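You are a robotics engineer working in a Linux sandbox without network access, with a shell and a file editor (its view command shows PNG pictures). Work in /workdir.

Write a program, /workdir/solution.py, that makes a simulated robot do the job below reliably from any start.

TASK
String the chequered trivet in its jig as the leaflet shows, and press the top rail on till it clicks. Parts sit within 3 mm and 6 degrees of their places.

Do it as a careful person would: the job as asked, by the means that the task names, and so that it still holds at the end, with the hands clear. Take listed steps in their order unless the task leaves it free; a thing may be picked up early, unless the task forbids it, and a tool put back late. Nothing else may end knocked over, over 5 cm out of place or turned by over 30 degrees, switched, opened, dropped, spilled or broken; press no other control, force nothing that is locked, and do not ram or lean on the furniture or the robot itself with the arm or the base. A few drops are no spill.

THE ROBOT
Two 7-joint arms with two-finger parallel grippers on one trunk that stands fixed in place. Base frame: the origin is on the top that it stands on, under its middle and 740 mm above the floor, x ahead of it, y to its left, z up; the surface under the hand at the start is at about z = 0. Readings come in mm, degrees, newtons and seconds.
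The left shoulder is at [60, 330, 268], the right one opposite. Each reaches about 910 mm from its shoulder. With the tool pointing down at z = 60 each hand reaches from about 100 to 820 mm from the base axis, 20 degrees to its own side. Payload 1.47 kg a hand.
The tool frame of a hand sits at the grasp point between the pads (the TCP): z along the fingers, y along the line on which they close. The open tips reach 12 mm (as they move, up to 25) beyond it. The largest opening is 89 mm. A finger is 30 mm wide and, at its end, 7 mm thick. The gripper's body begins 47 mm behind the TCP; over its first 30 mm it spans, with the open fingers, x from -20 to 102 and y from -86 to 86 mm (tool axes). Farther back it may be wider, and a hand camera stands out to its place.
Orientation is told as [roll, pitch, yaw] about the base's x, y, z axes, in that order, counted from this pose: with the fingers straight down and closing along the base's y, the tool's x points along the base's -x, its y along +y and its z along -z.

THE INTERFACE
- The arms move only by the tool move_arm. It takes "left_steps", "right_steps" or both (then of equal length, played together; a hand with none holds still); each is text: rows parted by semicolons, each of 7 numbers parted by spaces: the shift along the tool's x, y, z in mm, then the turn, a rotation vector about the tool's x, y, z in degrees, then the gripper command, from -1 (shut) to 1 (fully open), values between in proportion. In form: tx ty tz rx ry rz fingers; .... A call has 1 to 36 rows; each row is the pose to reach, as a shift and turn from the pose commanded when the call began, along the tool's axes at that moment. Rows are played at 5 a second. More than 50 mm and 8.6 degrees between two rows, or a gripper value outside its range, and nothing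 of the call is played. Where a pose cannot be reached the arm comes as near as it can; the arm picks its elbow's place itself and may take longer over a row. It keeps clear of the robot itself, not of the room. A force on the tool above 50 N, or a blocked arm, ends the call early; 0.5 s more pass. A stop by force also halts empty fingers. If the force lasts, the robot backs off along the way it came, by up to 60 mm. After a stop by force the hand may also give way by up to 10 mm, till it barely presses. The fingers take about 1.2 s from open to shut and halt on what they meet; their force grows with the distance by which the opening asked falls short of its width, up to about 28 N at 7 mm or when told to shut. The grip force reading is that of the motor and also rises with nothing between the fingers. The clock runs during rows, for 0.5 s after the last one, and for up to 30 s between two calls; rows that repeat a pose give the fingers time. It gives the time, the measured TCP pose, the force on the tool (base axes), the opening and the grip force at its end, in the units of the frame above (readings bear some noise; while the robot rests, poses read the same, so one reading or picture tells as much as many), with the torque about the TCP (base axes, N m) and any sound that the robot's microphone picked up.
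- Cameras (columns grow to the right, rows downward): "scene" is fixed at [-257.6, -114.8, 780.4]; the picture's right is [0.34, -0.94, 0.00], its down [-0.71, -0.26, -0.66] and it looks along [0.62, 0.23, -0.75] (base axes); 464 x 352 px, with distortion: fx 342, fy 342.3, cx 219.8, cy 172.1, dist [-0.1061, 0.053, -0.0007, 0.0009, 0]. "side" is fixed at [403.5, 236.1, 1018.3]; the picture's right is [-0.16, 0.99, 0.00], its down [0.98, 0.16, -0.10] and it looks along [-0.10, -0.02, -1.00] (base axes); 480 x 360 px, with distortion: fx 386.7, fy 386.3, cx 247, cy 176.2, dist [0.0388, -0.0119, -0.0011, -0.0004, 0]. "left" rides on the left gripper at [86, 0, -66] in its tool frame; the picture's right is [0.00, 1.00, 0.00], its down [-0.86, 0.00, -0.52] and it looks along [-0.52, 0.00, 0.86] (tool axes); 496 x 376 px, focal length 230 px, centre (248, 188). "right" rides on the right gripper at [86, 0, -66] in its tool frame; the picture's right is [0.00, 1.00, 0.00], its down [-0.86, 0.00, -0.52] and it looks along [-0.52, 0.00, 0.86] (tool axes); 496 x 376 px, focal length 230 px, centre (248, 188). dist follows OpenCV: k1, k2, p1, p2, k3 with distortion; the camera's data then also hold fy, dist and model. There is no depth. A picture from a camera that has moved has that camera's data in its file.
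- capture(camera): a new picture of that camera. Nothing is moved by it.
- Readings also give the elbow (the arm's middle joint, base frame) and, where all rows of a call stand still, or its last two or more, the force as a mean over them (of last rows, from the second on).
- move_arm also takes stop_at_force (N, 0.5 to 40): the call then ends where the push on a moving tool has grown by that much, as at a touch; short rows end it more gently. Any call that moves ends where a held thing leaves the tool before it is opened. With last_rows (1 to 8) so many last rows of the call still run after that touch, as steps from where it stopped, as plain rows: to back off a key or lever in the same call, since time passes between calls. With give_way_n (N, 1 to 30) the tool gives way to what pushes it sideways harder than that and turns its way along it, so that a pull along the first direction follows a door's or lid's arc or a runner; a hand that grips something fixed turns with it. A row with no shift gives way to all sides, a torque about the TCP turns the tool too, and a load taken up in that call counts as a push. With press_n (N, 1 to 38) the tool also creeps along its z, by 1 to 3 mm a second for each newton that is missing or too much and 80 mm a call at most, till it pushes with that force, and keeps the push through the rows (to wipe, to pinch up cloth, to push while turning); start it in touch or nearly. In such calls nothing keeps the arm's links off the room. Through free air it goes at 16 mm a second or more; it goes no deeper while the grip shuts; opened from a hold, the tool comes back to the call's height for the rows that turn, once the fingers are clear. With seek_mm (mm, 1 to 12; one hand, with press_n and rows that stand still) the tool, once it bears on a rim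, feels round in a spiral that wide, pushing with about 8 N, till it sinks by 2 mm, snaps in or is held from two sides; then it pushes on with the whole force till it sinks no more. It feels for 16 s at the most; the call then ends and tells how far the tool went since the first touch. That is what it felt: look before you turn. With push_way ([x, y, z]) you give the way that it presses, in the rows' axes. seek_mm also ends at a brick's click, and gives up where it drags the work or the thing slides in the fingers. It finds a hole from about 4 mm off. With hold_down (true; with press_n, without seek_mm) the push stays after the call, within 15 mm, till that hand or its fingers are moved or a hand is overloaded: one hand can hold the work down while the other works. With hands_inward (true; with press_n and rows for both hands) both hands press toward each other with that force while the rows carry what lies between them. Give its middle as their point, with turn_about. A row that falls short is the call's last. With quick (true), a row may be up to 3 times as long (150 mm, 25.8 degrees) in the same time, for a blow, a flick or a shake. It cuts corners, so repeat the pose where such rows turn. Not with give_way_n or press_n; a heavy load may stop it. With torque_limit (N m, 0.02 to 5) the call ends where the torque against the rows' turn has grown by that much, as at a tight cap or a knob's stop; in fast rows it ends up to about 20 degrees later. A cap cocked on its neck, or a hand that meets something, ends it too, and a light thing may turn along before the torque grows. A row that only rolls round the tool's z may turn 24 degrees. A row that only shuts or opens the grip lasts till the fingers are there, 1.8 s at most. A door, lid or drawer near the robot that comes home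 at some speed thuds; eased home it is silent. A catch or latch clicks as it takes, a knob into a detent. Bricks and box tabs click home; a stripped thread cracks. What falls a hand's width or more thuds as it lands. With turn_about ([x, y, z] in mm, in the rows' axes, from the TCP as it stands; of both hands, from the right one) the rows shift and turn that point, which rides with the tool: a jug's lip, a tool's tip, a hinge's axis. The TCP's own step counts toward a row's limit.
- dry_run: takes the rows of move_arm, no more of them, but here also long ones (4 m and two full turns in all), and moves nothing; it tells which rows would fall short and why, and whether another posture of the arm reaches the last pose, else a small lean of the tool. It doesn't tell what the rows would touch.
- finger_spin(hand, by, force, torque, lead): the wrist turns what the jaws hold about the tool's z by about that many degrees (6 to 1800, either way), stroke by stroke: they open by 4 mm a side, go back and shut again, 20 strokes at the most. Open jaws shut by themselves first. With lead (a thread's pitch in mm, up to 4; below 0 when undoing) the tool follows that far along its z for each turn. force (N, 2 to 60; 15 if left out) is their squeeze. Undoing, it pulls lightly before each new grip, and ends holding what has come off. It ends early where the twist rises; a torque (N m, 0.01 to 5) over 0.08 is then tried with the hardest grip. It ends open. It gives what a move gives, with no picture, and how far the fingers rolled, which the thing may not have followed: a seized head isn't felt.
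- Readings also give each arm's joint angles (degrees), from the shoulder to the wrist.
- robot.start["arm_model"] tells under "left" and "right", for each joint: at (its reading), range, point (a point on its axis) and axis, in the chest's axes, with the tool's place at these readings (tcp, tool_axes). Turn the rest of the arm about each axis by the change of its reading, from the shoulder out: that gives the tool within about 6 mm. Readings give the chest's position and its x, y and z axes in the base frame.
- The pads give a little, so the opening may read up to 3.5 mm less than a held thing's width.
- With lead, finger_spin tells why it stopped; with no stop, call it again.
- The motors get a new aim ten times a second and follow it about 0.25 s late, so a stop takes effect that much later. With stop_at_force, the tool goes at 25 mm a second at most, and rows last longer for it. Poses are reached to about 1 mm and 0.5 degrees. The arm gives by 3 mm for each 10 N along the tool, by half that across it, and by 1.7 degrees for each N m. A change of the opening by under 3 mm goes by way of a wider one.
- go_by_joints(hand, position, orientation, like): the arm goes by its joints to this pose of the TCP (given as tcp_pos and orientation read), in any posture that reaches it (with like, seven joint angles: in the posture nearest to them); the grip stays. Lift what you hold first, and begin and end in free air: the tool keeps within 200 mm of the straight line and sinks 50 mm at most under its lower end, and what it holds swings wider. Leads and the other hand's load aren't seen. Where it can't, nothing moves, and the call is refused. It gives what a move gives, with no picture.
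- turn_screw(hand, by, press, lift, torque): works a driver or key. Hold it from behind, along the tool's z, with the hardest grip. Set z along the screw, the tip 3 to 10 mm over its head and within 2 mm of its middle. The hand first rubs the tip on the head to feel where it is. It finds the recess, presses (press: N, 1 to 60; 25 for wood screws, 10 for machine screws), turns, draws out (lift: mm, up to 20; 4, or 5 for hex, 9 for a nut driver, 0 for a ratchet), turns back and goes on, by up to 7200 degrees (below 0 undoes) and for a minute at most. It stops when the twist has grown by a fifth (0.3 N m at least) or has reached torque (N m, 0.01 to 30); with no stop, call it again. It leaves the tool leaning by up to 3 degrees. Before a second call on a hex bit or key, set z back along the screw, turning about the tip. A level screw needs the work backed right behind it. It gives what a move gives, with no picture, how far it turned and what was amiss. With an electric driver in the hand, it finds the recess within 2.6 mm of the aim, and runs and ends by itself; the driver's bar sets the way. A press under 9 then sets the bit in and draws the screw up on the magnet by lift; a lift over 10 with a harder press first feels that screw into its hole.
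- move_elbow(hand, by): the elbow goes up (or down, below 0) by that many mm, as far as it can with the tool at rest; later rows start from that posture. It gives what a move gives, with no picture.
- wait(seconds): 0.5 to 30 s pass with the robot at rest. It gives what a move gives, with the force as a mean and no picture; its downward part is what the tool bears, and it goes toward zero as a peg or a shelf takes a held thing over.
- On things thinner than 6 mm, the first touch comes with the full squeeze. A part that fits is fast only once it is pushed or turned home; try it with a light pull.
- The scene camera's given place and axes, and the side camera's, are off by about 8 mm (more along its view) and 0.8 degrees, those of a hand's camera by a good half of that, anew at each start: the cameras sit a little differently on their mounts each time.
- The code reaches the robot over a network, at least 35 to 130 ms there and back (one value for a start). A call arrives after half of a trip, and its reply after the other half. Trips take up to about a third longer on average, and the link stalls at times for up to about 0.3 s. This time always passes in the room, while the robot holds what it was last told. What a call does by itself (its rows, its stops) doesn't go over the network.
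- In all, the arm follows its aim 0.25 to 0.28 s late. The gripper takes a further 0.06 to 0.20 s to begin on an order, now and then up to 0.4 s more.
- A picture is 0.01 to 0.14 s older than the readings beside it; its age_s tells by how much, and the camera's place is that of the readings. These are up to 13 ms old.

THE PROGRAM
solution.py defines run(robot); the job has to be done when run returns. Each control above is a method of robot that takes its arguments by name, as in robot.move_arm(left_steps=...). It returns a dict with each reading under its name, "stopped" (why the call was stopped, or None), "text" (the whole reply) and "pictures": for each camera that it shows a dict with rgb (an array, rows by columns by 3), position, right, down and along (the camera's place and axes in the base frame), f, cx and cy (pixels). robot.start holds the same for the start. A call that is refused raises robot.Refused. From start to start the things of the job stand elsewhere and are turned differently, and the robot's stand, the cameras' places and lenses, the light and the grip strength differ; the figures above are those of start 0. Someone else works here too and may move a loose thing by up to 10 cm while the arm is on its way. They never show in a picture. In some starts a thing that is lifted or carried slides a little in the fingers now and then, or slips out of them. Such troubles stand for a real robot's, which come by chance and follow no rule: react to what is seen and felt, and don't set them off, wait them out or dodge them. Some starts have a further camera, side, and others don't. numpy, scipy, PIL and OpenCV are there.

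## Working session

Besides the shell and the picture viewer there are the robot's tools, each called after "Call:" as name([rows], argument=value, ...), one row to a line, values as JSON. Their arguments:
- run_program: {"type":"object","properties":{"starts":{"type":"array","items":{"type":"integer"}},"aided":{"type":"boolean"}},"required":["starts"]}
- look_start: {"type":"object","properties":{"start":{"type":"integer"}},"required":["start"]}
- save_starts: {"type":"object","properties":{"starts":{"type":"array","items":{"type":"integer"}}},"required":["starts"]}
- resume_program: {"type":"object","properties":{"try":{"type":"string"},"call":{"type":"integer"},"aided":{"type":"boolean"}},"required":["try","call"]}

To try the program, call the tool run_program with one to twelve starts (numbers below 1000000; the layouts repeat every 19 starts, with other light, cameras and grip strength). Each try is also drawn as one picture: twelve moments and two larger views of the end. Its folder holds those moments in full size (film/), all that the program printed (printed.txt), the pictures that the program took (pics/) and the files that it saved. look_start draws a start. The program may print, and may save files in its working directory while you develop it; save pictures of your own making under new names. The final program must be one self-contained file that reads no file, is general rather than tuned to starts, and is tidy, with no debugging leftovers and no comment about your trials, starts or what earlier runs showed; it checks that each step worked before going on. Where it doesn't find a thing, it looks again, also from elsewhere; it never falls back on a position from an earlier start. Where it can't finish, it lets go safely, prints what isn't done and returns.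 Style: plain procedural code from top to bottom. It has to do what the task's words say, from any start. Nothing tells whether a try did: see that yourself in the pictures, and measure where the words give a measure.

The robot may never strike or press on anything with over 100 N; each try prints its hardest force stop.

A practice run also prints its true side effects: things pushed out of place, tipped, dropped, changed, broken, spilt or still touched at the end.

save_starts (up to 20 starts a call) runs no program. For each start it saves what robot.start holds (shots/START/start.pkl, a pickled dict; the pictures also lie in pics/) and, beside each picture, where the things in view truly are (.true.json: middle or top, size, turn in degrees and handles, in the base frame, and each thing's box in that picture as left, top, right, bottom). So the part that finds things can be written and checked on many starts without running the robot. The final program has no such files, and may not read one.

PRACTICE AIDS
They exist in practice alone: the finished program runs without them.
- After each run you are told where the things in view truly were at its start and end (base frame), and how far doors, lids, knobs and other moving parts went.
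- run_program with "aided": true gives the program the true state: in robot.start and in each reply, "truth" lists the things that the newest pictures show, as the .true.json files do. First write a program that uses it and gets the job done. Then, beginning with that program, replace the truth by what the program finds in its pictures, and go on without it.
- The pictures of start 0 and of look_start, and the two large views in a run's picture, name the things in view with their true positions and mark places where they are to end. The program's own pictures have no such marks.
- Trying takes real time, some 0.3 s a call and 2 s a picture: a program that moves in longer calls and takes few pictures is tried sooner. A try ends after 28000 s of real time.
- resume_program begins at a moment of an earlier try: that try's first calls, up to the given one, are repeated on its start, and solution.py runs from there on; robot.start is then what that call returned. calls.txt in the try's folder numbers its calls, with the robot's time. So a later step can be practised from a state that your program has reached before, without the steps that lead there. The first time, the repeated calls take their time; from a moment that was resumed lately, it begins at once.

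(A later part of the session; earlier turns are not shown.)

```bash
cd /workdir && ls && wc -l src/*.py && cat dev/build.sh && grep -l -i "unwind\|byjoints" runs/034_*/out.txt
```

```text
bak
dev
pics
plot_lay.py
runs
shots
solution.py
src
start0
truth.py
v
   67 src/a_head.py
   92 src/b_geom.py
  290 src/c_vision.py
  290 src/d_motion.py
  158 src/e_look.py
  598 src/f_task.py
 1495 total
#!/bin/bash
cd /workdir
cat src/*.py > solution.py
if [ "$1" != final ]; then
cat >> solution.py <<'X'


_TRACE_OUT='survey do_step adjust_cameras find_leaflet choose_part plan_fitting look_closely find_rods slide_home press_home find_strays look_at_rod_rail'.split()
_TRACE_IN='do_step park look_at grip shift_part put_down recover release drag inspect thread fit_rod_rail square_up carry_rod_rail set_aside take_off pinch unwind'.split()
X
cat dev/trace.py >> solution.py
fi
python -c "import solution" && wc -l solution.py
runs/034_start42/out.txt
runs/034_start44/out.txt
runs/034_start50/out.txt
runs/034_start54/out.txt
```

```bash
cd /workdir && cat src/f_task.py
```

```text
# ---------------------------------------------------------------- picking

def is_upright(work, part):
    """Whether the part stands as it is to sit in the trivet."""
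    upside_down = part.kind == 'top rail' and work.rail_holes[2] > 0.5
    return abs(part.size[2] - SIZES[part.kind][2]) < 1 and not upside_down


def look_at_rod_rail(work, view, rail):
    """The rod rail as this close view shows it, in its holder or standing on the table near rail, or None."""
    if work.holder_full:
        take_in(work, view)
        if work.holder is None or fit_outline(view, work.holder, (4, 2, 1)).match < 0.5:
            work.holder = None
            return None
        work.holder.tries = rail.tries
        return rod_rail_in_holder(work)
    places = on_thing(rail, list(product(range(-48, 49, 4), range(-10, 11, 5), [0])))
    feet = [fit_outline(view, make_thing('foot', SIZES['top rail'], *place[:2], rail.yaw)) for place in places]
    foot = max(feet, key=lambda foot: foot.match)
    if foot.match < 0.5:
        return None
    rail.centre[:2], rail.yaw = foot.centre[:2], foot.yaw
    return rail


def look_closely(work, view, part):
    """The part as this close view shows it, placed by its holes where it has some on top, or None."""
    if part.kind == 'rod rail':
        return look_at_rod_rail(work, view, part)
    found = [other for other in take_in(work, view)
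             if other.kind == part.kind and np.linalg.norm((other.centre - part.centre)[:2]) < 15]
    seen = min(found, key=lambda other: other.doubt, default=part)
    holes = top_holes(view, seen)
    if seen.doubt > 3000 and len(top_holes(view, part)) > len(holes):
        seen, holes = part, top_holes(view, part)
    if seen is part and not holes:
        return None
    work.parts = [other for other in work.parts if separation([box_of(other)], [box_of(seen)]) > -3] + [seen]
    if seen.kind == 'top rail' and seen.size[0] > 100:
        if len(holes) >= 3:
            work.rail_holes = np.array([0.0, 0.0, 1.0])
    elif holes:
        seen.centre[:2] += np.mean([place - expected for place, expected in holes], 0)[:2]
    return seen


def upright_grasp(part, yaw, offset):
    """The pose that grips an upright part from above, set off by offset along the direction yaw."""
    foot = part.centre[2] - part.size[2] / 2
    return np.r_[part.centre[:2] + offset * turn_z(yaw)[:2, 0], foot + GRIP_HEIGHTS[part.kind], 0, 0, yaw]


def carry_start(grasp, load):
    """The pose straight above the grasp at which the load clears the blocks on the table."""
    centre, axes, half = hand_boxes(grasp, 0, load)[-1]
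    return at_height(grasp, grasp[2] + max(10, 62 - centre[2] + np.abs(axes[:, 2]) @ half))


def plan_approach(work, arm, grasp, gap, height, without=None):
    """A way to this height over the grasp, if the hand can go down to the grasp from there; else None."""
    boxes, hover = obstacles(work, without), at_height(grasp, height)
    if not is_clear(boxes, line(grasp, hover, 15) + [grasp], gap):
        return None
    make_room_for(work, arm)
    way = route(work, arm, arm.pose, hover, boxes, gap)
    return way if way and can_follow(work, arm, way + line(hover, grasp, 50)) else None


def can_transfer(work, arm, part, way, grasp, goal, lowest):
    """Whether the arm, having come this way, can lift the part, carry it to goal and lower it."""
    load = in_tool_frame(box_of(part), grasp)
    lifted = carry_start(grasp, load)
    onward = route(work, arm, lifted, goal, obstacles(work, part), part.size[1], load)
    return onward is not None and can_follow(
        work, arm, way[2::3] + [way[-1], grasp, lifted] + onward + [goal, lowest, lowest])


def plan_fitting(work, part, step):
    """An arm and a grasp from above with which the upright part can be taken straight to its place, or None."""
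    choices = []
    for arm, flip, sense in product(work.arms, (0, 180), (1, -1)):
        grasp = upright_grasp(part, part.yaw + flip, sense * step.offset)
        seat = np.r_[on_thing(work.jig, (step.along + step.offset, 0, 0))[:2], step.foot + GRIP_HEIGHTS[step.kind],
                     0, 0, work.jig.yaw + (sense < 0) * 180]
        turn = abs(polar(arm, grasp)[2] - polar(arm, seat)[2]) + abs(polar(arm, grasp)[2] - polar(arm, arm.pose)[2])
        cost = strain(arm, at_height(grasp, HOVER)) + strain(arm, grasp) + strain(arm, seat)
        choices.append((cost + turn / 200 + 2 * arm.parked, arm, grasp, seat, sense))
    for cost, arm, grasp, seat, sense in sorted(choices, key=lambda choice: choice[0]):
        above = at_height(seat, GRIP_HEIGHTS[step.kind] + (62 if step.kind == 'rod rail' else ROD_TIPS + 16))
        for gap in (OPEN, 19.0):
            if cost < np.inf and is_clear(obstacles(work), [grasp], gap):
                way = plan_approach(work, arm, grasp, gap, HOVER)
                if way and can_transfer(work, arm, part, way, grasp, above, seat):
                    return SimpleNamespace(arm=arm, way=way, gap=gap, yaw=grasp[5], offset=sense * step.offset,
                                           above=above)
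                break
    return None


def grip(work, arm, part, grasp, gap, width):
    """Go down round the part, shut the fingers on it and lift it."""
    move(work, arm, at_height(grasp, max(arm.pose[2], grasp[2] + 60)), gap=gap)
    tips_clear = part.centre[2] + part.size[2] / 2 + FINGER_TIPS + 15
    settle(work, arm, at_height(grasp, max(tips_clear, 75, grasp[2] + 20)))
    work.lost_at = part.centre
    if shows_table(take_view(work, arm), part) > 0.4 and part.kind != 'rod rail':
        raise Setback('the part is no longer where it was seen')
    if move(work, arm, grasp, 5, touch=8):
        raise Setback('the fingers met something on the way down')
    set_fingers(work, arm, 0)
    if not -0.4 * width < arm.opening - width < 3:
        raise Setback('the fingers did not shut on the part')
    work.parts = [other for other in work.parts if other is not part]
    work.holder_full &= part.kind != 'rod rail'
    work.lost_at, arm.width = None, width
    centre, axes, half = in_tool_frame(box_of(part), arm.measured)
    arm.load = (centre * [1, 0, 1], axes, half)
    play(work, arm, line(arm.pose, at_height(grasp, grasp[2] + 12), 6)
         + line(at_height(grasp, grasp[2] + 12), carry_start(grasp, arm.load), 20))


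def carry_way(work, arm, goal):
    way = route(work, arm, arm.pose, goal, obstacles(work), arm.width, arm.load)
    if way is None:
        raise Setback('there is no clear way for the part')
    return way


def release(work, arm, gap=OPEN):
    """Open the fingers and take the hand straight up."""
    arm.load = None
    set_fingers(work, arm, gap)
    move(work, arm, at_height(arm.pose, max(HOVER, arm.pose[2] + 40)), 25)


def put_down(work, arm, pose, slack=0.0):
    """Carry the load over pose, lower it till it stands on the table, up to slack farther down, and let go."""
    work.used_places.append(at_height(pose, 0)[:3])
    play(work, arm, carry_way(work, arm, carry_start(pose, arm.load)))
    settle(work, arm, at_height(pose, pose[2] + 15))
    move(work, arm, at_height(pose, pose[2] - slack - 1.5), 2, touch=4)
    release(work, arm, arm.width + 10)


def free_places(work):
    """Clear places on the table from which an arm can take a part to the jig, with their merits: room and novelty."""
    boxes, shoulders, places = obstacles(work)[1:], list(SHOULDERS.values()), []
    for along, behind in product(range(-300, 301, 40), range(-200, 101, 40)):
        place = leaflet_points(np.r_[work.jig.centre[:2], work.leaflet[2]], (along, behind, 0))
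        radii, to_jig = [np.linalg.norm(point[:2] - shoulders, axis=1) for point in (place, work.jig.centre)]
        fetchable = radii.min() > 250 and np.any((radii < 600) & (to_jig < 640))
        room = separation([box_of(make_thing('place', (1, 1, 120), *place[:2], 0))], boxes)
        if fetchable and room > 35 and place[0] > 130:
            uses = sum(np.linalg.norm(place - used) < 60 for used in work.used_places)
            places.append((place, min(room, 70) / 20 - uses))
    return places


def placing_poses(work, arm, grasp, load, tip):
    """Poses, with costs, that set the load on a free place after pitching the hand by tip."""
    poses = []
    for (place, merit), twist in product(work.places, range(-135, 136, 45)):
        pose = np.r_[place, 0, grasp[4] + tip, polar(arm, np.r_[place, 0, 0, 0])[0] + 180 + twist]
        axes = tool_axes(pose)
        pose[:3] += [0, 0, np.abs(load[1] @ axes[2]) @ load[2]] - axes @ load[0]
        turn = abs(polar(arm, pose)[2] - polar(arm, grasp)[2])
        poses.append((strain(arm, pose) + np.linalg.norm(pose[:2] - grasp[:2]) / 200 + turn / 150 - merit, pose))
    return sorted((item for item in poses if item[0] < np.inf), key=lambda item: item[0])


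def leaning_grasps(work, part, tipping):
    """Grasps of a part, best first, as (arm, pose, width, tip): with tipping, those that stand it on another side."""
    leans = ((-30, 90), (60, -90), (-40, 90), (50, -90)) if tipping else [
        (pitch, 0) for pitch in (0, 15, -15, 28, -28, 40, -40, 55)]
    boxes, grasps = obstacles(work), []
    for arm, quarter, (pitch, tip), along in product(work.arms, range(4), leans, (0, 40, -40)):
        length, width = part.size[quarter % 2], part.size[1 - quarter % 2]
        if width > 50 or abs(along) > (0 if tipping else length / 2) or (tipping and length == part.size.min()):
            continue
        detour = 12 * (abs(length - SIZES[part.kind][2]) > 1) if tipping else quarter % 2
        for aside, depth in sorted(product((0, 5, -5, 10, -10), (17, 21, 25, 28, 31)),
                                   key=lambda pad: abs(pad[0]) / 3 + pad[1]):
            pose = np.r_[on_thing(part, (along, 0, 0)), 0, pitch, part.yaw + 90 * quarter]
            pose[:3] -= tool_axes(pose) @ [aside, 0, depth]
            laid = np.r_[0, 0, 0, 0, pitch + tip, 0]
            laid[2] = (length if tipping else part.size[2]) / 2 - tool_axes(laid)[2] @ [aside, 0, depth]
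            holes = tool_axes(laid) @ tool_axes(pose).T @ work.rail_holes
            cost = strain(arm, pose) + abs(pitch) / 30 + depth / 6 + abs(aside) / 10 + abs(along) / 30 + detour
            if cost == np.inf or (tipping and part.kind == 'top rail' and holes[2] > 0.5):
                break
            if is_clear(boxes[:1], [laid]) and is_clear(boxes, [pose], width + 9):
                grasps.append((cost + arm.parked, arm, pose, width, tip))
                break
    return [grasp[1:] for grasp in sorted(grasps, key=lambda grasp: grasp[0])]


def shift_part(work, part):
    """Set a part that is awkward to grip on a free place; one that is not upright is laid over on the way."""
    tipping = not is_upright(work, part)
    work.places = free_places(work)
    grasps = leaning_grasps(work, part, tipping)[:40]
    for arm, grasp, width, tip in grasps + (leaning_grasps(work, part, False)[:40] if tipping else []):
        way = plan_approach(work, arm, grasp, width + 9, max(grasp[2] + 60, part.centre[2] + 70))
        if not way:
            continue
        load, boxes = in_tool_frame(box_of(part), grasp), obstacles(work, part)
        # A top rail is laid on its holes from the side opposite them, so they must not face away from the robot.
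        holes = work.rail_holes @ tool_axes(grasp) * (part.kind == 'top rail')
        poses = (pose for _, pose in placing_poses(work, arm, grasp, load, tip)
                 if tool_axes(pose)[0] @ holes < 0.3
                 and is_clear(boxes[1:], [pose, at_height(pose, pose[2] + 40)], width + 10, load, 10))
        for pose in islice(poses, 0, 13, 6):
            if can_transfer(work, arm, part, way, grasp, carry_start(pose, load), pose):
                play(work, arm, way, width + 9)
                grip(work, arm, part, grasp, width + 9, width)
                put_down(work, arm, pose)
                if part.kind == 'top rail':
                    work.rail_holes = tool_axes(pose) @ holes
                work.lost_at = hand_boxes(pose, 0, load)[-1][0]
                return


def drag_choices(work, thing):
    """Poses that lay the fingertips on a thing, each with a way toward free room, as (arm, pose, way), best first."""
    boxes, floor = obstacles(work, thing), thing.centre[2] - thing.size[2] / 2
    ways = [np.outer((0, 15, 30, 45, 60), turn_z(heading)[:, 0]) for heading in range(0, 360, 15)]
    ways.sort(key=lambda way: -sum(
        min(25, separation([(np.r_[place[:2], floor + 8], np.eye(3), np.full(3, 3.0))], boxes[1:]))
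        for place in thing.centre + way))
    poses = []
    for arm, turn, pitch, aside in product(work.arms, range(0, 360, 30), range(-32, 33, 8), (0, 6, -6, 12, -12)):
        low = np.r_[thing.centre[:2], floor + 8, 0, pitch, work.jig.yaw + turn]
        low[:3] -= tool_axes(low) @ [aside, 0, FINGER_TIPS]
        cost = strain(arm, low) + abs(pitch) / 8 + abs(aside) / 5 + arm.parked
        if cost < np.inf and is_clear(boxes, [low], 4):
            poses.append((cost, arm, low))
    poses.sort(key=lambda choice: choice[0])
    for length, way in product((5, 4, 3), ways[:9]):
        clear = ((arm, low, way[:length]) for _, arm, low in poses
                 if is_clear(boxes, [low + np.r_[shift, 0, 0, 0] for shift in way[1:length]], 4))
        yield from islice(clear, 15)


def drag(work, thing):
    """Lay the fingertips on a thing that can't be gripped where it lies, and draw it toward free room."""
    for arm, low, way in islice(drag_choices(work, thing), 45):
        approach = plan_approach(work, arm, low, 4, HOVER, thing)
        if approach and can_follow(work, arm, approach + [low, low + np.r_[way[-1], 0, 0, 0]]):
            play(work, arm, approach, 4)
            settle(work, arm, at_height(low, low[2] + 50))
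            work.parts, work.lost_at = [part for part in work.parts if part is not thing], thing.centre + way[2]
            if move(work, arm, low, 1.5, touch=3):
                play(work, arm, [arm.pose] * 7 + line(arm.pose, arm.pose + np.r_[way[-1], 0, 0, 0], 4), press=3.5)
            rise(work, arm, HOVER)
            return True
    return False


def inspect(work, place, distance, bases, twist=None):
    """Look at a place, and draw what lies there astray on one of the bases onto the free table."""
    for _ in range(4):
        view = look_at(work, np.r_[place[:2], 0], distance, twist=twist)
        if view is None:
            return
        take_in(work, view)
        if not any(drag(work, stray) for base in bases for stray in find_strays(work, view, base)[:2]):
            return
        place, distance, work.lost_at = work.lost_at, 300, None


def look_round(work):
    """Look where a part was last lost or set down."""
    if work.lost_at is not None:
        place, work.lost_at = work.lost_at, None
        for part in work.parts:
            part.doubt *= 2
        inspect(work, place, 300, [work.jig])


def search(work, is_found):
    """Look over the table, place after place and ever more thoroughly, till is_found tells of the missing part."""
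    places = [leaflet_points(np.r_[work.jig.centre[:2], work.leaflet[2]], (along, behind, 0))
              for behind in (0, -230) for along in (0, 300, -300)]
    for thoroughness, twist in enumerate((None, 90, -90, 0)):
        for place in places:
            if is_found():
                return True
            bases = [work.jig, None] + [work.holder] * (work.holder is not None and not work.holder_full)
            inspect(work, place, 330 if thoroughness else 400, bases[:max(1, thoroughness)], twist)
    return is_found()


def choose_part(work, kind):
    """The part of this kind that is best to fetch next; it is searched for if none is known."""
    def known():
        if kind == 'rod rail' and work.holder_full:
            return [rod_rail_in_holder(work)] if work.holder is not None else []
        return [part for part in work.parts if part.kind == kind and part.tries < 10]

    if not search(work, known):
        raise GiveUp(f'no {kind} part that can be picked up was found')
    hand = min(work.arms, key=lambda arm: arm.parked).pose[:3]
    return min(known(), key=lambda part: (part.tries + (part.doubt > 3000) + 0.5 * (not is_upright(work, part)),
                                          np.linalg.norm(part.centre - hand)))


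def fetch(work, step):
    """Pick up a part for this step; returns the plan for fitting it."""
    for _ in range(30):
        for arm in work.arms:
            raise_elbow(work, arm)
            if is_wound(arm) and not arm.parked:
                park(work, arm)
        look_round(work)
        part = choose_part(work, step.kind)
        if part.tries > 4 and step.kind != 'rod rail' and drag(work, part):
            continue
        plan = not part.tries and is_upright(work, part) and plan_fitting(work, part, step)
        if not plan:
            view = look_at(work, part.centre, 250, twist=(None, 90, -90, 0, 150, -150)[part.tries % 6])
            part.tries += 1
            part = view and look_closely(work, view, part)
            plan = part and is_upright(work, part) and plan_fitting(work, part, step)
            if part and not plan and step.kind != 'rod rail':
                shift_part(work, part)
        if plan:
            play(work, plan.arm, plan.way, OPEN)
            part.tries += 1
            part = look_closely(work, take_view(work, plan.arm), part)
            if part and is_upright(work, part) and abs(wrap(part.yaw - plan.yaw, 180)) < 15:
                grasp = upright_grasp(part, plan.yaw + wrap(part.yaw - plan.yaw, 180), plan.offset)
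                if is_clear(obstacles(work), line(grasp, at_height(grasp, HOVER), 15) + [grasp], plan.gap):
                    grip(work, plan.arm, part, grasp, plan.gap, 3 if step.kind == 'rod rail' else 12)
                    return plan
    raise GiveUp(f'no {step.kind} part could be picked up')


# ---------------------------------------------------------------- fitting

def foot_pose(work, arm, step, foot, aside=(0, 0)):
    """The pose at which the held part is over its place in the jig with its foot at this height."""
    yaw = work.jig.yaw + 180 * (abs(wrap(arm.pose[5] - work.jig.yaw)) > 90)
    pose = np.r_[on_thing(work.jig, (step.along + aside[0], aside[1], 0))[:2], foot + arm.load[2][2], 0, 0, yaw]
    pose[:3] -= tool_axes(pose) @ arm.load[0]
    return pose


def foot_height(arm):
    return arm.measured[2] - arm.load[0][2] - arm.load[2][2]


def carry_rod_rail(work, arm, goal):
    """Carry the rod rail low and sinking: if it slips, its rods stay between the fingers and its landing is felt."""
    way = np.array([arm.pose] + carry_way(work, arm, goal))
    way[:, 2] -= np.linspace(5, 14, len(way))
    if move(work, arm, at_height(arm.pose, arm.pose[2] - 30), 3, touch=3.5) or play(work, arm, way, touch=3.5):
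        arm.pose = arm.measured
        raise Setback('the rod rail has slid in the fingers')


def fit_rod_rail(work, arm, step):
    """Feel the rod rail into the slot, lightly so that it doesn't turn in the fingers, and check its height."""
    clear = foot_height(arm)
    for aside in ((0, 0), (2.5, 0), (-2.5, 0), (0, 2.5), (0, -2.5)):
        move(work, arm, foot_pose(work, arm, step, clear, aside))
        move(work, arm, foot_pose(work, arm, step, step.foot + 2, aside), 1, touch=3.5)
        ease_down(work, arm, 3.5)
        clear = foot_height(arm) + 3
        if foot_height(arm) < step.foot + 9:
            break
    for force in (5, 6, 8):
        load, arm.load = arm.load, None
        set_fingers(work, arm, 14)
        if not move(work, arm, at_height(arm.pose, ROD_TIPS - PALM - 5), 1.5, touch=5):
            raise Setback('the rod rail does not stand in the jig')
        if arm.measured[2] + PALM < ROD_TIPS + 2.5:
            release(work, arm)
            return
        move(work, arm, at_height(arm.pose, arm.measured[2] + 10))
        set_fingers(work, arm, 0)
        arm.load = load
        ease_down(work, arm, force)
    raise Setback('the rod rail does not go into the slot')


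def find_rods(work, arm, step):
    """Lower the held part over the tips of its rods, trying beside where it is stopped; returns the shift used."""
    clear = ROD_TIPS + 12
    for aside in ((0, 0), (0, 0), (2, 0), (-2, 0), (0, 2), (0, -2), (4, 0), (-4, 0)):
        settle(work, arm, foot_pose(work, arm, step, clear, aside))
        if not move(work, arm, foot_pose(work, arm, step, ROD_TIPS - 5, aside), 2, touch=5):
            return aside
        clear = max(foot_height(arm), ROD_TIPS) + 5
        move(work, arm, at_height(arm.pose, foot_pose(work, arm, step, clear)[2]))
    raise Setback('the part did not go onto the rods')


def slide_home(work, arm, step, aside):
    """Push the held part down its rods; tells whether it was felt, and the top rail heard, to arrive."""
    lowest = ROD_TIPS + 3 - PALM - GRIP_HEIGHTS[step.kind]
    goal = foot_pose(work, arm, step, max(step.foot - 4, lowest), (aside[0] / 2, 0))
    if not move(work, arm, goal, 5, touch=7) and lowest > step.foot:
        return True
    for force in (8, 14, None):
        at_seat = -2.5 < foot_height(arm) - max(step.foot, lowest) < 6
        if at_seat and (step.kind != 'top rail' or 'snap' in work.heard):
            return True
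        if force:
            ease_down(work, arm, force)
    return False


def over_trivet(work, arm, along):
    """The pose from which the fingers go down onto this place along the trivet."""
    yaw = work.jig.yaw + 180 * (abs(wrap(arm.pose[5] - work.jig.yaw)) > 90)
    return np.r_[on_thing(work.jig, (along, 0, 0))[:2], ROD_TIPS + 65, 0, 0, yaw]


def pinch(work, arm, along, height, gap):
    """Go down over this place along the trivet, to this height or to a touch, and shut the fingers."""
    over = over_trivet(work, arm, along)
    move(work, arm, over, 25, gap=gap)
    settle(work, arm, over)
    move(work, arm, at_height(over, height), 5, touch=5)
    set_fingers(work, arm, 0)


def take_off(work, arm, step, top, reason):
    """Keep hold of a pinched part that sits wrong, with its top at this height, so that it is set aside."""
    work.lost_at = arm.pose[:3]
    if arm.opening > 8:
        half = np.array(SIZES[step.kind]) / 2
        arm.width, arm.load = arm.opening, (np.array([0, 0, arm.pose[2] - top + half[2]]), np.eye(3), half)
    raise Setback(reason)


def press_home(work, arm, step):
    """Press the fingertips on the step's part till it sits; tells whether the part is on its rods at all."""
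    seat, is_rail = step.foot + SIZES[step.kind][2], step.kind == 'top rail'
    for along in (0, -30, 30, 0) if is_rail else (step.along + step.offset,):
        over = over_trivet(work, arm, along)
        move(work, arm, over, 25, gap=OPEN)
        set_fingers(work, arm, 7)
        settle(work, arm, over)
        for force in (14, 18, 24) if is_rail else (5, 10, 15):
            move(work, arm, at_height(over, seat + FINGER_TIPS - 8), 3, touch=force)
            top = arm.measured[2] - FINGER_TIPS + 1.2
            if top > max(seat + 7, ROD_TIPS + 5):
                release(work, arm)
                pinch(work, arm, along, top + 6, 50)
                take_off(work, arm, step, top, 'the part is stuck on the rod tips')
            if top < seat - 4 or (top < seat + 2 and (not is_rail or 'snap' in work.heard)):
                break
        release(work, arm)
        if top < seat - 4:
            return False
    if top > seat + 2.5:
        raise GiveUp(f'a {step.kind} part sits {top - seat:.0f} mm too high on its rods')
    if is_rail and 'snap' not in work.heard:
        raise GiveUp('the top rail is pressed down, but no click was heard')
    if step.kind == 'pale':
        pinch(work, arm, along, step.foot + GRIP_HEIGHTS['pale'], 30)
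        if arm.opening > FLUSH:
            take_off(work, arm, step, seat, 'the block sits turned on its rod')
        release(work, arm, 30)
    return True


def thread(work, arm, step):
    """Thread a block or the top rail on its rods and push it down to its seat."""
    work.heard = ''
    aside = find_rods(work, arm, step)
    try:
        home = slide_home(work, arm, step, aside)
    except Setback:
        home = False
    release(work, arm)
    if not home and not press_home(work, arm, step):
        work.lost_at = arm.pose[:3]
        raise Setback('the part is not on its rods')
    work.lost_at = None


def square_up(work):
    """Pinch the finished trivet at both ends, so that the pale blocks, which can turn on their rods, lie flush."""
    arm = min(work.arms, key=lambda arm: arm.parked)
    for along in (-43, 43):
        pinch(work, arm, along, STEPS[-1].foot + SIZES['top rail'][2] - PALM + 4, 30)
        thickness = arm.opening
        release(work, arm, 30)
        if thickness > FLUSH:
            raise GiveUp('a pale block stays turned on its rod')


def set_aside(work, arm, slack):
    """Stand the load, which may have slid by up to slack in the fingers, on a free place."""
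    centre, axes, half = arm.load
    arm.load = load = (centre + [0, 0, slack / 2], axes, half + [slack / 2, 0, slack / 2])
    rise(work, arm, HOVER + 15)
    raise_elbow(work, arm)
    work.places, boxes = free_places(work), obstacles(work)
    poses = (pose for _, pose in placing_poses(work, arm, arm.pose, load, 0)
             if is_clear(boxes[1:], [pose], OPEN, load, 10))
    for pose in islice(poses, 20):
        way = route(work, arm, arm.pose, carry_start(pose, load), boxes, arm.width, load)
        if way and can_follow(work, arm, way + [pose, at_height(pose, pose[2] - slack)]):
            put_down(work, arm, pose, slack)
            return
    raise GiveUp('there is no place to set the part down')


def recover(work):
    """After a setback: set down what a hand still holds, and take the hands up."""
    for arm in work.arms:
        if arm.load is not None:
            set_aside(work, arm, 20 if work.done else 70)
            work.lost_at = arm.pose[:3]
        elif not arm.parked:
            set_fingers(work, arm, max(OPEN, arm.opening + 8))
            rise(work, arm, HOVER)
        if not (arm.parked or work.done or work.holder_full or any(part.kind == 'rod rail' for part in work.parts)):
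            below = make_thing('rod rail', SIZES['rod rail'], *arm.pose[:2], arm.pose[5])
            if look_at_rod_rail(work, take_view(work, arm), below):
                work.parts.append(below)


def fell_onto_rods(work, step):
    """Whether a part that slipped out right over its place has landed on its rods."""
    arm = min(work.arms, key=lambda arm: arm.parked)
    place = on_thing(work.jig, (step.along + step.offset, 0, 0))
    over_place = work.lost_at is not None and np.linalg.norm((work.lost_at - place)[:2]) < 15
    return over_place and step.kind != 'rod rail' and press_home(work, arm, step)


def do_step(work, step):
    """Fetch and fit one part, trying anew after setbacks."""
    for attempt in range(12):
        try:
            if attempt:
                recover(work)
                if fell_onto_rods(work, step):
                    work.lost_at = None
                    return
            plan = fetch(work, step)
            if step.kind == 'rod rail':
                carry_rod_rail(work, plan.arm, plan.above)
                fit_rod_rail(work, plan.arm, step)
            else:
                play(work, plan.arm, carry_way(work, plan.arm, plan.above))
                thread(work, plan.arm, step)
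            return
        except Setback as setback:
            print(f'Trying again, as {setback}.')
    raise GiveUp(f'the {step.kind} part could not be fitted')


def let_go(work):
    """End with empty hands, clear of the work."""
    try:
        recover(work)
    except (GiveUp, Setback):
        for arm in work.arms:
            if arm.load is not None:
                move(work, arm, at_height(arm.pose, arm.pose[2] - foot_height(arm)), 3, touch=3)
                release(work, arm)
    for arm in work.arms:
        if not arm.parked:
            park(work, arm)


def run(robot):
    work = SimpleNamespace(robot=robot, arms=[], jig=None, leaflet=None, holder=None, holder_full=True, parts=[],
                           done=0, heard='', lost_at=None, used_places=[], rail_holes=np.zeros(3))
    for name in SHOULDERS:
        model = robot.start['arm_model'][name]
        work.arms.append(SimpleNamespace(name=name, gap=88.8, load=None, width=0, parked=False, mount=np.zeros(6),
                                         wrist_sense=np.sign(model['axis'][6][2])))
    note_readings(work, robot.start)
    for arm in work.arms:
        arm.pose = arm.measured
    try:
        locate_jig(work)
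        survey(work)
        for step in STEPS:
            do_step(work, step)
            work.done += 1
        square_up(work)
        print('The trivet is strung and the top rail has clicked.')
    except (GiveUp, Setback) as reason:
        print(f'Not done: {reason}. {work.done} of {len(STEPS)} parts are fitted.')
    try:
        if work.leaflet is not None:
            let_go(work)
    except Setback as reason:
        print(f'The hands are not clear, as {reason}.')
```

```bash
cd /workdir && cat src/a_head.py src/b_geom.py src/d_motion.py
```

```text
"""String the chequered trivet in its jig and press the top rail on.

The hand cameras find the jig, the leaflet and the loose parts, and are calibrated on the jig's screws.
Each part is looked at once more from close by, picked, threaded with a force stop and felt for its seat.
Lengths are in mm, angles in degrees, forces in N. A pose is [x, y, z, roll, pitch, yaw] of a TCP.
"""
from itertools import islice, permutations, product
from types import SimpleNamespace

import cv2
import numpy as np
from scipy import ndimage
from scipy.optimize import least_squares
from scipy.spatial.transform import Rotation

# The kit. Sizes are (length, width, height) of a thing as it stands in the trivet or on the table.
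PITCH = 19.5
SIZES = {
    'pale': (19.4, 12.0, 39.0),
    'dark': (39.0, 12.0, 19.4),
    'top rail': (117.0, 12.0, 19.4),
    'rod rail': (117.0, 12.0, 108.0),
    'holder': (148.0, 52.0, 18.0),
    'jig': (198.0, 71.0, 14.0),
}
UNIT_BOX = np.array(list(product((-0.5, 0.5), repeat=3)))
HOLDER_SHAPE = np.r_[UNIT_BOX, UNIT_BOX[1::2] * [0.96, 0.71, 1.9]]
BEVEL = np.array([1.5, 0.0, 1.5])
SCREWS = np.array([[u, v, 7.6] for u in (-87.05, 87.05) for v in (-22.95, 22.95)])
BRACKET = (38.0, 37.0, 28.0)
LEAFLET = (420.0, 175.0, 265.0)
ROD_TIPS = 122.0
FLUSH = 13.8  # the most that the fingers read across blocks that lie in the trivet's plane
KIT_RADIUS = 620.0
STRAY_RADIUS = 480.0

# The leaflet's steps: the part, its place along the jig, the height of its foot, and how far the fingers
# are set off along the jig so that they pass the neighbouring block.
STEPS = [SimpleNamespace(kind=kind, along=rods * PITCH, foot=foot, offset=offset) for kind, rods, foot, offset in (
    ('rod rail', 0, 14.0, 0),
    ('pale', -2.5, 33.4, 0), ('pale', -1.5, 33.4, 8.5), ('pale', 2.5, 33.4, 0), ('pale', 1.5, 33.4, -8.5),
    ('dark', 0, 33.4, 0), ('dark', 0, 52.8, 0),
    ('pale', -0.5, 72.2, 0), ('pale', 0.5, 72.2, 8.5),
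    ('dark', -2, 72.2, 0), ('dark', -2, 91.6, 0), ('dark', 2, 72.2, 0), ('dark', 2, 91.6, 0),
    ('top rail', 0, 111.0, 0),
)]

# The hand.
GRIP_HEIGHTS = {'rod rail': 65.0, 'pale': 45.0, 'dark': 28.0, 'top rail': 28.0}  # of the TCP over the foot
FINGER_TIPS = 25.2
PALM = 47.0
WRIST = 245.0
CAMERA = np.array([86.0, 0.0, -66.0])
SIGHT = np.array([-0.33, 0.0, 0.944])  # a ray of the hand camera that passes clear of the fingers
SHOULDERS = {'left': np.array([60.0, 330.0]), 'right': np.array([60.0, -330.0])}
OPEN = 24.0
HOVER = 175.0

TIME_LIMIT = 3000.0  # seconds


class Setback(Exception):
    """A step went wrong in a way that a new look and a new try can mend."""


class GiveUp(Exception):
    """The job can't be finished."""


# ---------------------------------------------------------------- geometry

def turn_z(yaw):
    c, s = np.cos(np.radians(yaw)), np.sin(np.radians(yaw))
    return np.array([[c, -s, 0], [s, c, 0], [0, 0, 1]])


def wrap(angle, period=360):
    return (angle + period / 2) % period - period / 2


def bearing(vector):
    return np.degrees(np.arctan2(vector[1], vector[0]))


def make_thing(kind, size, x, y, yaw, floor=0.0):
    """A box that stands on the height floor, with its length along yaw."""
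    return SimpleNamespace(kind=kind, size=np.array(size, float), yaw=float(yaw), tries=0, doubt=0.0,
                           centre=np.array([x, y, floor + size[2] / 2]))


def on_thing(thing, points):
    """Base coordinates of points given in the thing's own frame."""
    return thing.centre + np.asarray(points, float) @ turn_z(thing.yaw).T


def corners(thing):
    return on_thing(thing, UNIT_BOX * thing.size)


def leaflet_points(leaflet, points):
    """Base coordinates of (along, behind, up) points, counted from the middle of the leaflet's front edge."""
    return np.r_[leaflet[:2], 0] + np.asarray(points, float) @ turn_z(leaflet[2]).T


def tool_axes(pose):
    """The tool's x, y and z as columns."""
    return Rotation.from_euler('xyz', pose[3:], degrees=True).as_matrix() * [-1, 1, -1]


def at_height(pose, height):
    return np.r_[pose[:2], height, pose[3:]]


def line(start, goal, step):
    """Poses on the straight way to goal, without start."""
    change = np.r_[(goal - start)[:3], wrap((goal - start)[3:])]
    count = int(np.ceil(max(np.linalg.norm(change[:3]) / step, np.abs(change[3:]).sum() / 8, 1e-3)))
    return [start + change * k / count for k in range(1, count + 1)]


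def box_of(thing, margin=0.0):
    """A box as its centre, its axes in rows and its half sizes."""
    return thing.centre, turn_z(thing.yaw).T, thing.size / 2 + margin


def hand_boxes(pose, gap, load=None):
    """Boxes round the fingers, their links, the body, the camera, the wrist and a load given in the tool's frame."""
    half, axes = gap / 2, tool_axes(pose)
    finger = [(-16, 16, half, half + 7.5, 14, FINGER_TIPS), (-16, 16, half, half + 15, -14, 14),
              (-17, 17, half, half + 36, -30, -14), (-17, 17, half, half + 54, -52, -30)]
    spans = np.array(finger + [(x0, x1, -y1, -y0, z0, z1) for x0, x1, y0, y1, z0, z1 in finger] + [
        (-24, 35, -56, 56, -90, -PALM), (-60, 40, -56, 56, -200, -83), (30, 113, -18, 18, -100, -62),
        (-85, 85, -85, 85, -320, -200)], float).reshape(-1, 3, 2)
    boxes = [(pose[:3] + axes @ span.mean(1), axes.T, (span[:, 1] - span[:, 0]) / 2) for span in spans]
    if load is not None:
        boxes.append((pose[:3] + axes @ load[0], load[1] @ axes.T, load[2]))
    return boxes


def in_tool_frame(box, pose):
    axes = tool_axes(pose)
    return (box[0] - pose[:3]) @ axes, box[1] @ axes, box[2]


def separation(boxes, others):
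    """The least clear distance between two sets of boxes along a separating axis; below 0 where they overlap."""
    (centre_a, axes_a, half_a), (centre_b, axes_b, half_b) = [map(np.array, zip(*group)) for group in (boxes, others)]
    apart = centre_b[None] - centre_a[:, None]
    reach = np.linalg.norm(half_a, axis=1)[:, None, None] + half_b[None]
    a, b = np.nonzero((np.abs(np.einsum('bij,abj->abi', axes_b, apart)) < reach + 70).all(-1))
    if not len(a):
        return 70.0
    crossed = np.cross(axes_a[a][:, :, None], axes_b[b][:, None]).reshape(-1, 9, 3)
    tests = np.concatenate([axes_a[a], axes_b[b], crossed], 1)
    lengths = np.linalg.norm(tests, axis=-1)
    gaps = np.abs(np.einsum('nkj,nj->nk', tests, apart[a, b]))
    for axes, half in ((axes_a[a], half_a[a]), (axes_b[b], half_b[b])):
        gaps -= np.einsum('nki,ni->nk', np.abs(np.einsum('nkj,nij->nki', tests, axes)), half)
    return np.where(lengths > 0.05, gaps / np.maximum(lengths, 0.05), -np.inf).max(1).min()


# ---------------------------------------------------------------- the room as obstacles

def rod_rail_in_holder(work):
    rail = make_thing('rod rail', SIZES['rod rail'], *work.holder.centre[:2], work.holder.yaw, SIZES['holder'][2])
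    rail.tries = work.holder.tries
    return rail


def pillar(place, radius, height):
    return [box_of(make_thing('pillar', (2 * radius, 0.83 * radius, height), *place, yaw)) for yaw in (0, 45, 90, 135)]


def backdrop(work):
    """Boxes, with margins, round the wall and the leaflet that leans on it."""
    leaflet, (width, depth, height) = work.leaflet, LEAFLET
    lean = turn_z(leaflet[2]) @ Rotation.from_rotvec([-np.arctan2(depth, height), 0, 0]).as_matrix()
    return [
        box_of(make_thing('wall', (4000, 100, 2000), *leaflet_points(leaflet, (0, depth + 60, 0))[:2], leaflet[2]), 25),
        (leaflet_points(leaflet, (0, depth / 2, height / 2)) + 60 * lean[:, 1], lean.T,
         np.array([width / 2, 60, np.hypot(depth, height) / 2]) + 6),
    ]


def obstacles(work, without=None):
    """Boxes, with margins, round all that a hand must not touch."""
    jig = work.jig
    boxes = [
        box_of(make_thing('table', (4000, 4000, 100), 0, 0, 0, -100), 1),
        *pillar(SHOULDERS['left'], 62, 340), *pillar(SHOULDERS['right'], 62, 340), *pillar((0, 0), 52, 85),
        box_of(make_thing('mast plate', (184, 52, 25), -20, 0, 0, 84), 2),
        box_of(make_thing('mast', (260, 36, 800), -112, 0, 0, 100), 2),
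        *backdrop(work),
        box_of(jig, 1.5),
        *[box_of(make_thing('bracket', BRACKET, *on_thing(jig, (u, 0, 0))[:2], jig.yaw), 1.5) for u in (-52, 52)],
    ]
    if work.done:
        boxes.append(box_of(make_thing('trivet', (117, 12, ROD_TIPS), *jig.centre[:2], jig.yaw), 2))
    if work.holder is not None:
        boxes.append(box_of(make_thing('holder', (148, 52, 26), *work.holder.centre[:2], work.holder.yaw), 2))
        if work.holder_full and (without is None or without.kind != 'rod rail'):
            boxes.append(box_of(rod_rail_in_holder(work), 2))
    return boxes + [box_of(part, 1.5) for part in work.parts if part is not without]


def is_clear(boxes, poses, gap=OPEN, load=None, margin=0.0):
    return all(separation(hand_boxes(pose, gap, load), boxes) >= margin for pose in poses)


# ---------------------------------------------------------------- moving

def note_readings(work, reply):
    for arm in work.arms:
        arm.measured = np.r_[reply[arm.name + '_tcp_pos'], reply[arm.name + '_orientation']]
        arm.opening = reply[arm.name + '_finger_gap']
        arm.joints = reply[arm.name + '_joint angles']
        arm.elbow = np.array(reply[arm.name + '_elbow'])
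        arm.force = np.array(reply[arm.name + '_wrist_force'])
    work.clock = reply['time_s']
    work.heard += ' ' + str(reply.get('heard') or '')


def rows_for(arm, poses, gap):
    start, rows, turn = tool_axes(arm.pose), [], np.zeros(3)
    for pose in poses:
        short = Rotation.from_matrix(start.T @ tool_axes(pose)).as_rotvec(degrees=True)
        long = short * (1 - 360 / max(np.linalg.norm(short), 1e-9)) if short.any() else short
        turn = short if np.linalg.norm(short - turn) <= np.linalg.norm(long - turn) else long
        rows.append(np.r_[(pose[:3] - arm.pose[:3]) @ start, turn, np.clip(gap / 44.4 - 1, -1, 1)])
    return {arm.name + '_steps': ';'.join(' '.join(f'{value:.3f}' for value in row) for row in rows)}


def play(work, arm, poses, gap=None, touch=None, press=None):
    """Take the hand through the poses. With touch, stop at that force and tell whether it was met;
    with press, push down with that force all along."""
    arm.gap = arm.gap if gap is None else gap
    arm.parked, options = False, {'stop_at_force': touch} if touch else {'press_n': press} if press else {}
    for chunk in np.array_split(np.array(poses), -(-len(poses) // (36 if options else 14))):
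        try:
            reply = work.robot.move_arm(**rows_for(arm, chunk, arm.gap), **options)
        except work.robot.Refused as refusal:
            raise Setback(f'a move was refused: {refusal}')
        note_readings(work, reply)
        stopped, start = reply['stopped'] or '', arm.pose
        if press:
            chunk[-1, 2] = arm.measured[2] - 0.3 * press
        touched = bool(touch) and 'as much as was asked' in stopped
        astray = np.abs(np.r_[(arm.measured - chunk[-1])[:3], wrap((arm.measured - chunk[-1])[3:])]).max() > 12
        if touched:
            way = np.array(line(start, chunk[-1], 0.1))
            arm.pose = way[np.argmin(np.linalg.norm(way[:, :3] - arm.measured[:3], axis=1))]
        else:
            arm.pose = arm.measured if stopped or astray else chunk[-1]
        if arm.load is not None and ('left the tool' in stopped or arm.opening < 0.5 * arm.width):
            arm.load = None
            work.lost_at, work.rail_holes = arm.measured[:3], np.zeros(3)
            raise Setback('the part slipped out of the fingers')
        if touched:
            return True
        if (stopped and 'left the tool' not in stopped) or astray:
            raise Setback(f'the {arm.name} hand did not get there: {stopped}')
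    return False


def move(work, arm, pose, step=40, gap=None, touch=None):
    return play(work, arm, line(arm.pose, pose, step), gap, touch)


def ease_down(work, arm, force):
    """Push the held part down lightly and give way to what pushes it aside, till it sinks no more."""
    for _ in range(10):
        height = arm.measured[2]
        circle = [arm.pose + np.r_[0.7 * turn_z(angle)[:2, 0], 0, 0, 0, 0] for angle in range(0, 360, 60)]
        play(work, arm, circle + [arm.pose] * 4, press=force)
        if arm.measured[2] > height - 1 and np.linalg.norm(arm.force[:2]) < 1.2:
            return
        move(work, arm, arm.pose + np.r_[np.clip(0.3 * arm.force[:2], -1.2, 1.2), 0, 0, 0, 0])


def set_fingers(work, arm, gap):
    play(work, arm, [arm.pose], gap)


def settle(work, arm, pose):
    """Go to the pose, and take any lasting error of the arm out of its commanded pose."""
    for _ in range(5):
        move(work, arm, pose, 30)
        error = np.r_[(arm.measured - pose)[:3], wrap((arm.measured - pose)[3:])]
        close = np.abs(error).max() < 1.2
        arm.pose = arm.pose + error * (0.3 if close else 0.6)
        if close:
            return


def polar(arm, pose):
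    """The pose's bearing and distance from the shoulder, and the wrist's twist: 0 with the camera outward."""
    reach = pose[:2] - SHOULDERS[arm.name]
    return bearing(reach), np.linalg.norm(reach), wrap(pose[5] - bearing(reach) - 180)


def strain(arm, pose):
    """How awkward a pose is for an arm; infinite where it is out of the question."""
    azimuth, radius, twist = polar(arm, pose)
    wrist = pose[:3] - WRIST * tool_axes(pose)[:, 2]
    stretch = np.linalg.norm(wrist - np.r_[SHOULDERS[arm.name], 268])
    if radius < 90 or stretch > 725 or abs(twist) > 168 or abs(azimuth) > 135:
        return np.inf
    own, other = [np.linalg.norm(wrist[:2] - SHOULDERS[arm.name] * [1, side]) for side in (1, -1)]
    excess = [(290 - own) / 40, (230 - radius) / 50, (240 - other) / 30, (stretch - 580) / 50, (abs(twist) - 110) / 25]
    return np.sum(np.maximum(excess, 0) ** 2)


def sweep(arm, start, goal):
    """Poses from start to goal that keep off the arm's own foot and don't run the wrist into its stop."""
    if start[1] == goal[1] and np.array_equal(start[3:], goal[3:]):
        return line(start, goal, 40)
    (azimuth_0, radius_0, twist_0), (azimuth_1, radius_1, twist_1) = polar(arm, start), polar(arm, goal)
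    if np.linalg.norm(start[:2] - arm.pose[:2]) < 20 and abs(wrap(start[5] - arm.pose[5])) < 5:
        wrist = arm.joints[6] * arm.wrist_sense
        twist_0 = wrist + wrap(twist_0 - wrist)
    poses = []
    for t in np.linspace(0, 1, 300):
        pose, even_radius = start + t * (goal - start), radius_0 + t * (radius_1 - radius_0)
        azimuth, radius, _ = polar(arm, pose)
        if abs(azimuth_1 - azimuth_0) > 110:
            azimuth, radius = azimuth_0 + t * (azimuth_1 - azimuth_0), even_radius
        pose[:2] = SHOULDERS[arm.name] + turn_z(azimuth)[:2, 0] * max(radius, min(270, even_radius))
        pose[5] = azimuth + 180 + twist_0 + t * (twist_1 - twist_0)
        poses.append(pose)
    steps = np.diff(poses, axis=0)
    rows = np.maximum(np.linalg.norm(steps[:, :3], axis=1) / 42, np.linalg.norm(wrap(steps[:, 3:]), axis=1) / 7.0)
    rows = np.r_[0, np.cumsum(rows)]
    marks = np.linspace(0, rows[-1], int(rows[-1]) + 2)[1:-1]
    return [poses[k] for k in np.searchsorted(rows, marks)] + [goal]


def route(work, arm, start, goal, boxes, gap=OPEN, load=None):
    """A way from start to goal that is clear of the boxes, or None."""
    inward = SHOULDERS[arm.name] - (start[:2] + goal[:2]) / 2
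    hub = np.r_[(start[:2] + goal[:2]) / 2 + inward * max(0, 1 - 300 / np.linalg.norm(inward)), 0, 0, 0, 0]
    hub[5] = polar(arm, hub)[0] + 180 + (polar(arm, start)[2] + polar(arm, goal)[2]) / 2
    ahead = [np.r_[260, pose[1:]] for pose in (start, goal) if pose[0] < 220]
    for stops, level in product([[], [hub]] + [ahead] * bool(ahead), (0, max(start[2], goal[2]), 240, 330)):
        ends = [at_height(pose, max(pose[2], level)) for pose in (start, goal)]
        stops = [ends[0]] + [at_height(stop, max(ends[0][2], ends[1][2])) for stop in stops] + [ends[1]]
        across = [pose for a, b in zip(stops, stops[1:]) for pose in sweep(arm, a, b)]
        up = line(start, ends[0], 40) if level > start[2] else []
        down = line(ends[1], goal, 40) if level > goal[2] else []
        margin = min([10] + [separation(hand_boxes(end, gap, load), boxes) - 0.1 for end in ends])
        finely = [pose for a, b in zip(ends[:1] + across, across) for pose in line(a, b, 15)]
        if is_clear(boxes, finely, gap, load, margin):
            return up + across + down
    return None


def can_follow(work, arm, poses):
    """Whether the arm, from where it is, can follow these poses."""
    poses = [poses[k] for k in np.unique(np.linspace(0, len(poses) - 1, 36).round().astype(int))]
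    try:
        return arm.name + ' hand would fall short' not in work.robot.dry_run(**rows_for(arm, poses, arm.gap))
    except work.robot.Refused:
        return False


def rise(work, arm, height):
    """Take the hand straight up to this height, or as near to it as the arm can."""
    for goal in np.linspace(max(height, arm.pose[2]), arm.pose[2], 5)[:-1]:
        way = line(arm.pose, at_height(arm.pose, goal), 20)
        if can_follow(work, arm, way):
            play(work, arm, way)
            return


def raise_elbow(work, arm):
    """Bring an elbow that has drifted sideways back up, where it is clear of the room and of the other arm."""
    for _ in range(2):
        wrist = arm.pose[:3] - WRIST * tool_axes(arm.pose)[:, 2]
        sideways = turn_z(bearing(wrist[:2] - SHOULDERS[arm.name]))[:2, 1] @ (arm.elbow[:2] - SHOULDERS[arm.name])
        if abs(sideways) > 90:
            try:
                note_readings(work, work.robot.move_elbow(hand=arm.name, by=300))
            except work.robot.Refused:
                return


def try_travel(work, arm, goal):
    """Take the empty hand to goal if there is a clear way that the arm can follow."""
    boxes = obstacles(work)
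    way = is_clear(boxes, [goal], margin=8) and route(work, arm, arm.pose, goal, boxes)
    if not way or not can_follow(work, arm, way):
        return False
    play(work, arm, way, OPEN)
    raise_elbow(work, arm)
    return True


def is_wound(arm):
    """Whether the shoulder or the wrist has turned over, so that its joints soon come to their ends."""
    return max(abs(arm.joints[2]), abs(arm.joints[4])) > 110


def has_free_air(work, pose):
    """Whether the hand has room round this pose to swing into another posture."""
    air = make_thing('air', (560, 560, 400), *pose[:2], work.leaflet[2], pose[2] - 100)
    return separation([box_of(air)], backdrop(work)) > 0


def unwind(work, arm):
    """Bring the arm into its plain posture, with the hand where it is."""
    azimuth, _, twist = polar(arm, arm.pose)
    plain = [float(angle) for angle in (-arm.wrist_sense * azimuth, -15, 0, 120, 0, 80, arm.wrist_sense * twist)]
    try:
        reply = work.robot.go_by_joints(hand=arm.name, position=arm.pose[:3].tolist(),
                                        orientation=wrap(arm.pose[3:]).tolist(), like=plain)
    except work.robot.Refused:
        return
    note_readings(work, reply)
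    if reply['stopped']:
        arm.pose = arm.measured


def park(work, arm):
    """Take the hand up and aside, away from the jig, the wall and the other arm; tells whether it got there."""
    other = SHOULDERS[arm.name] * [1, -1]
    boxes, places = obstacles(work), []
    for azimuth, radius, twist in product(range(-105, 106, 15), (320, 420), (-90, -45, 0, 45, 90)):
        pose = np.r_[SHOULDERS[arm.name] + radius * turn_z(azimuth)[:2, 0], 330, 0, 0, azimuth + 180 + twist]
        away = min(np.linalg.norm(pose[:2] - work.jig.centre[:2]), 550) + min(np.linalg.norm(pose[:2] - other), 850)
        if abs(pose[1]) < 660 and is_clear(boxes, [pose], margin=40):
            turn = abs(azimuth) + abs(twist - polar(arm, arm.pose)[2])
            cramped = is_wound(arm) and not has_free_air(work, pose)
            places.append((0.2 * turn - 0.6 * radius - away + 500 * cramped, pose))
    places = [pose for _, pose in sorted(places, key=lambda place: place[0])]
    arm.parked = any(try_travel(work, arm, pose) for pose in places[:6] + places[6:60:4])
    if arm.parked and is_wound(arm) and has_free_air(work, arm.pose):
        unwind(work, arm)
    return arm.parked


def make_room_for(work, arm):
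    """Get the other hand out of the way."""
    other = work.arms[arm is work.arms[0]]
    if other.parked or park(work, other):
        return
    ahead = line(other.pose, other.pose + [120, 0, 60, 0, 0, 0], 20)
    if is_clear(obstacles(work), ahead[-1:]):
        play(work, other, ahead)
    if not park(work, other):
        raise Setback(f'the {other.name} hand is in the way')
```

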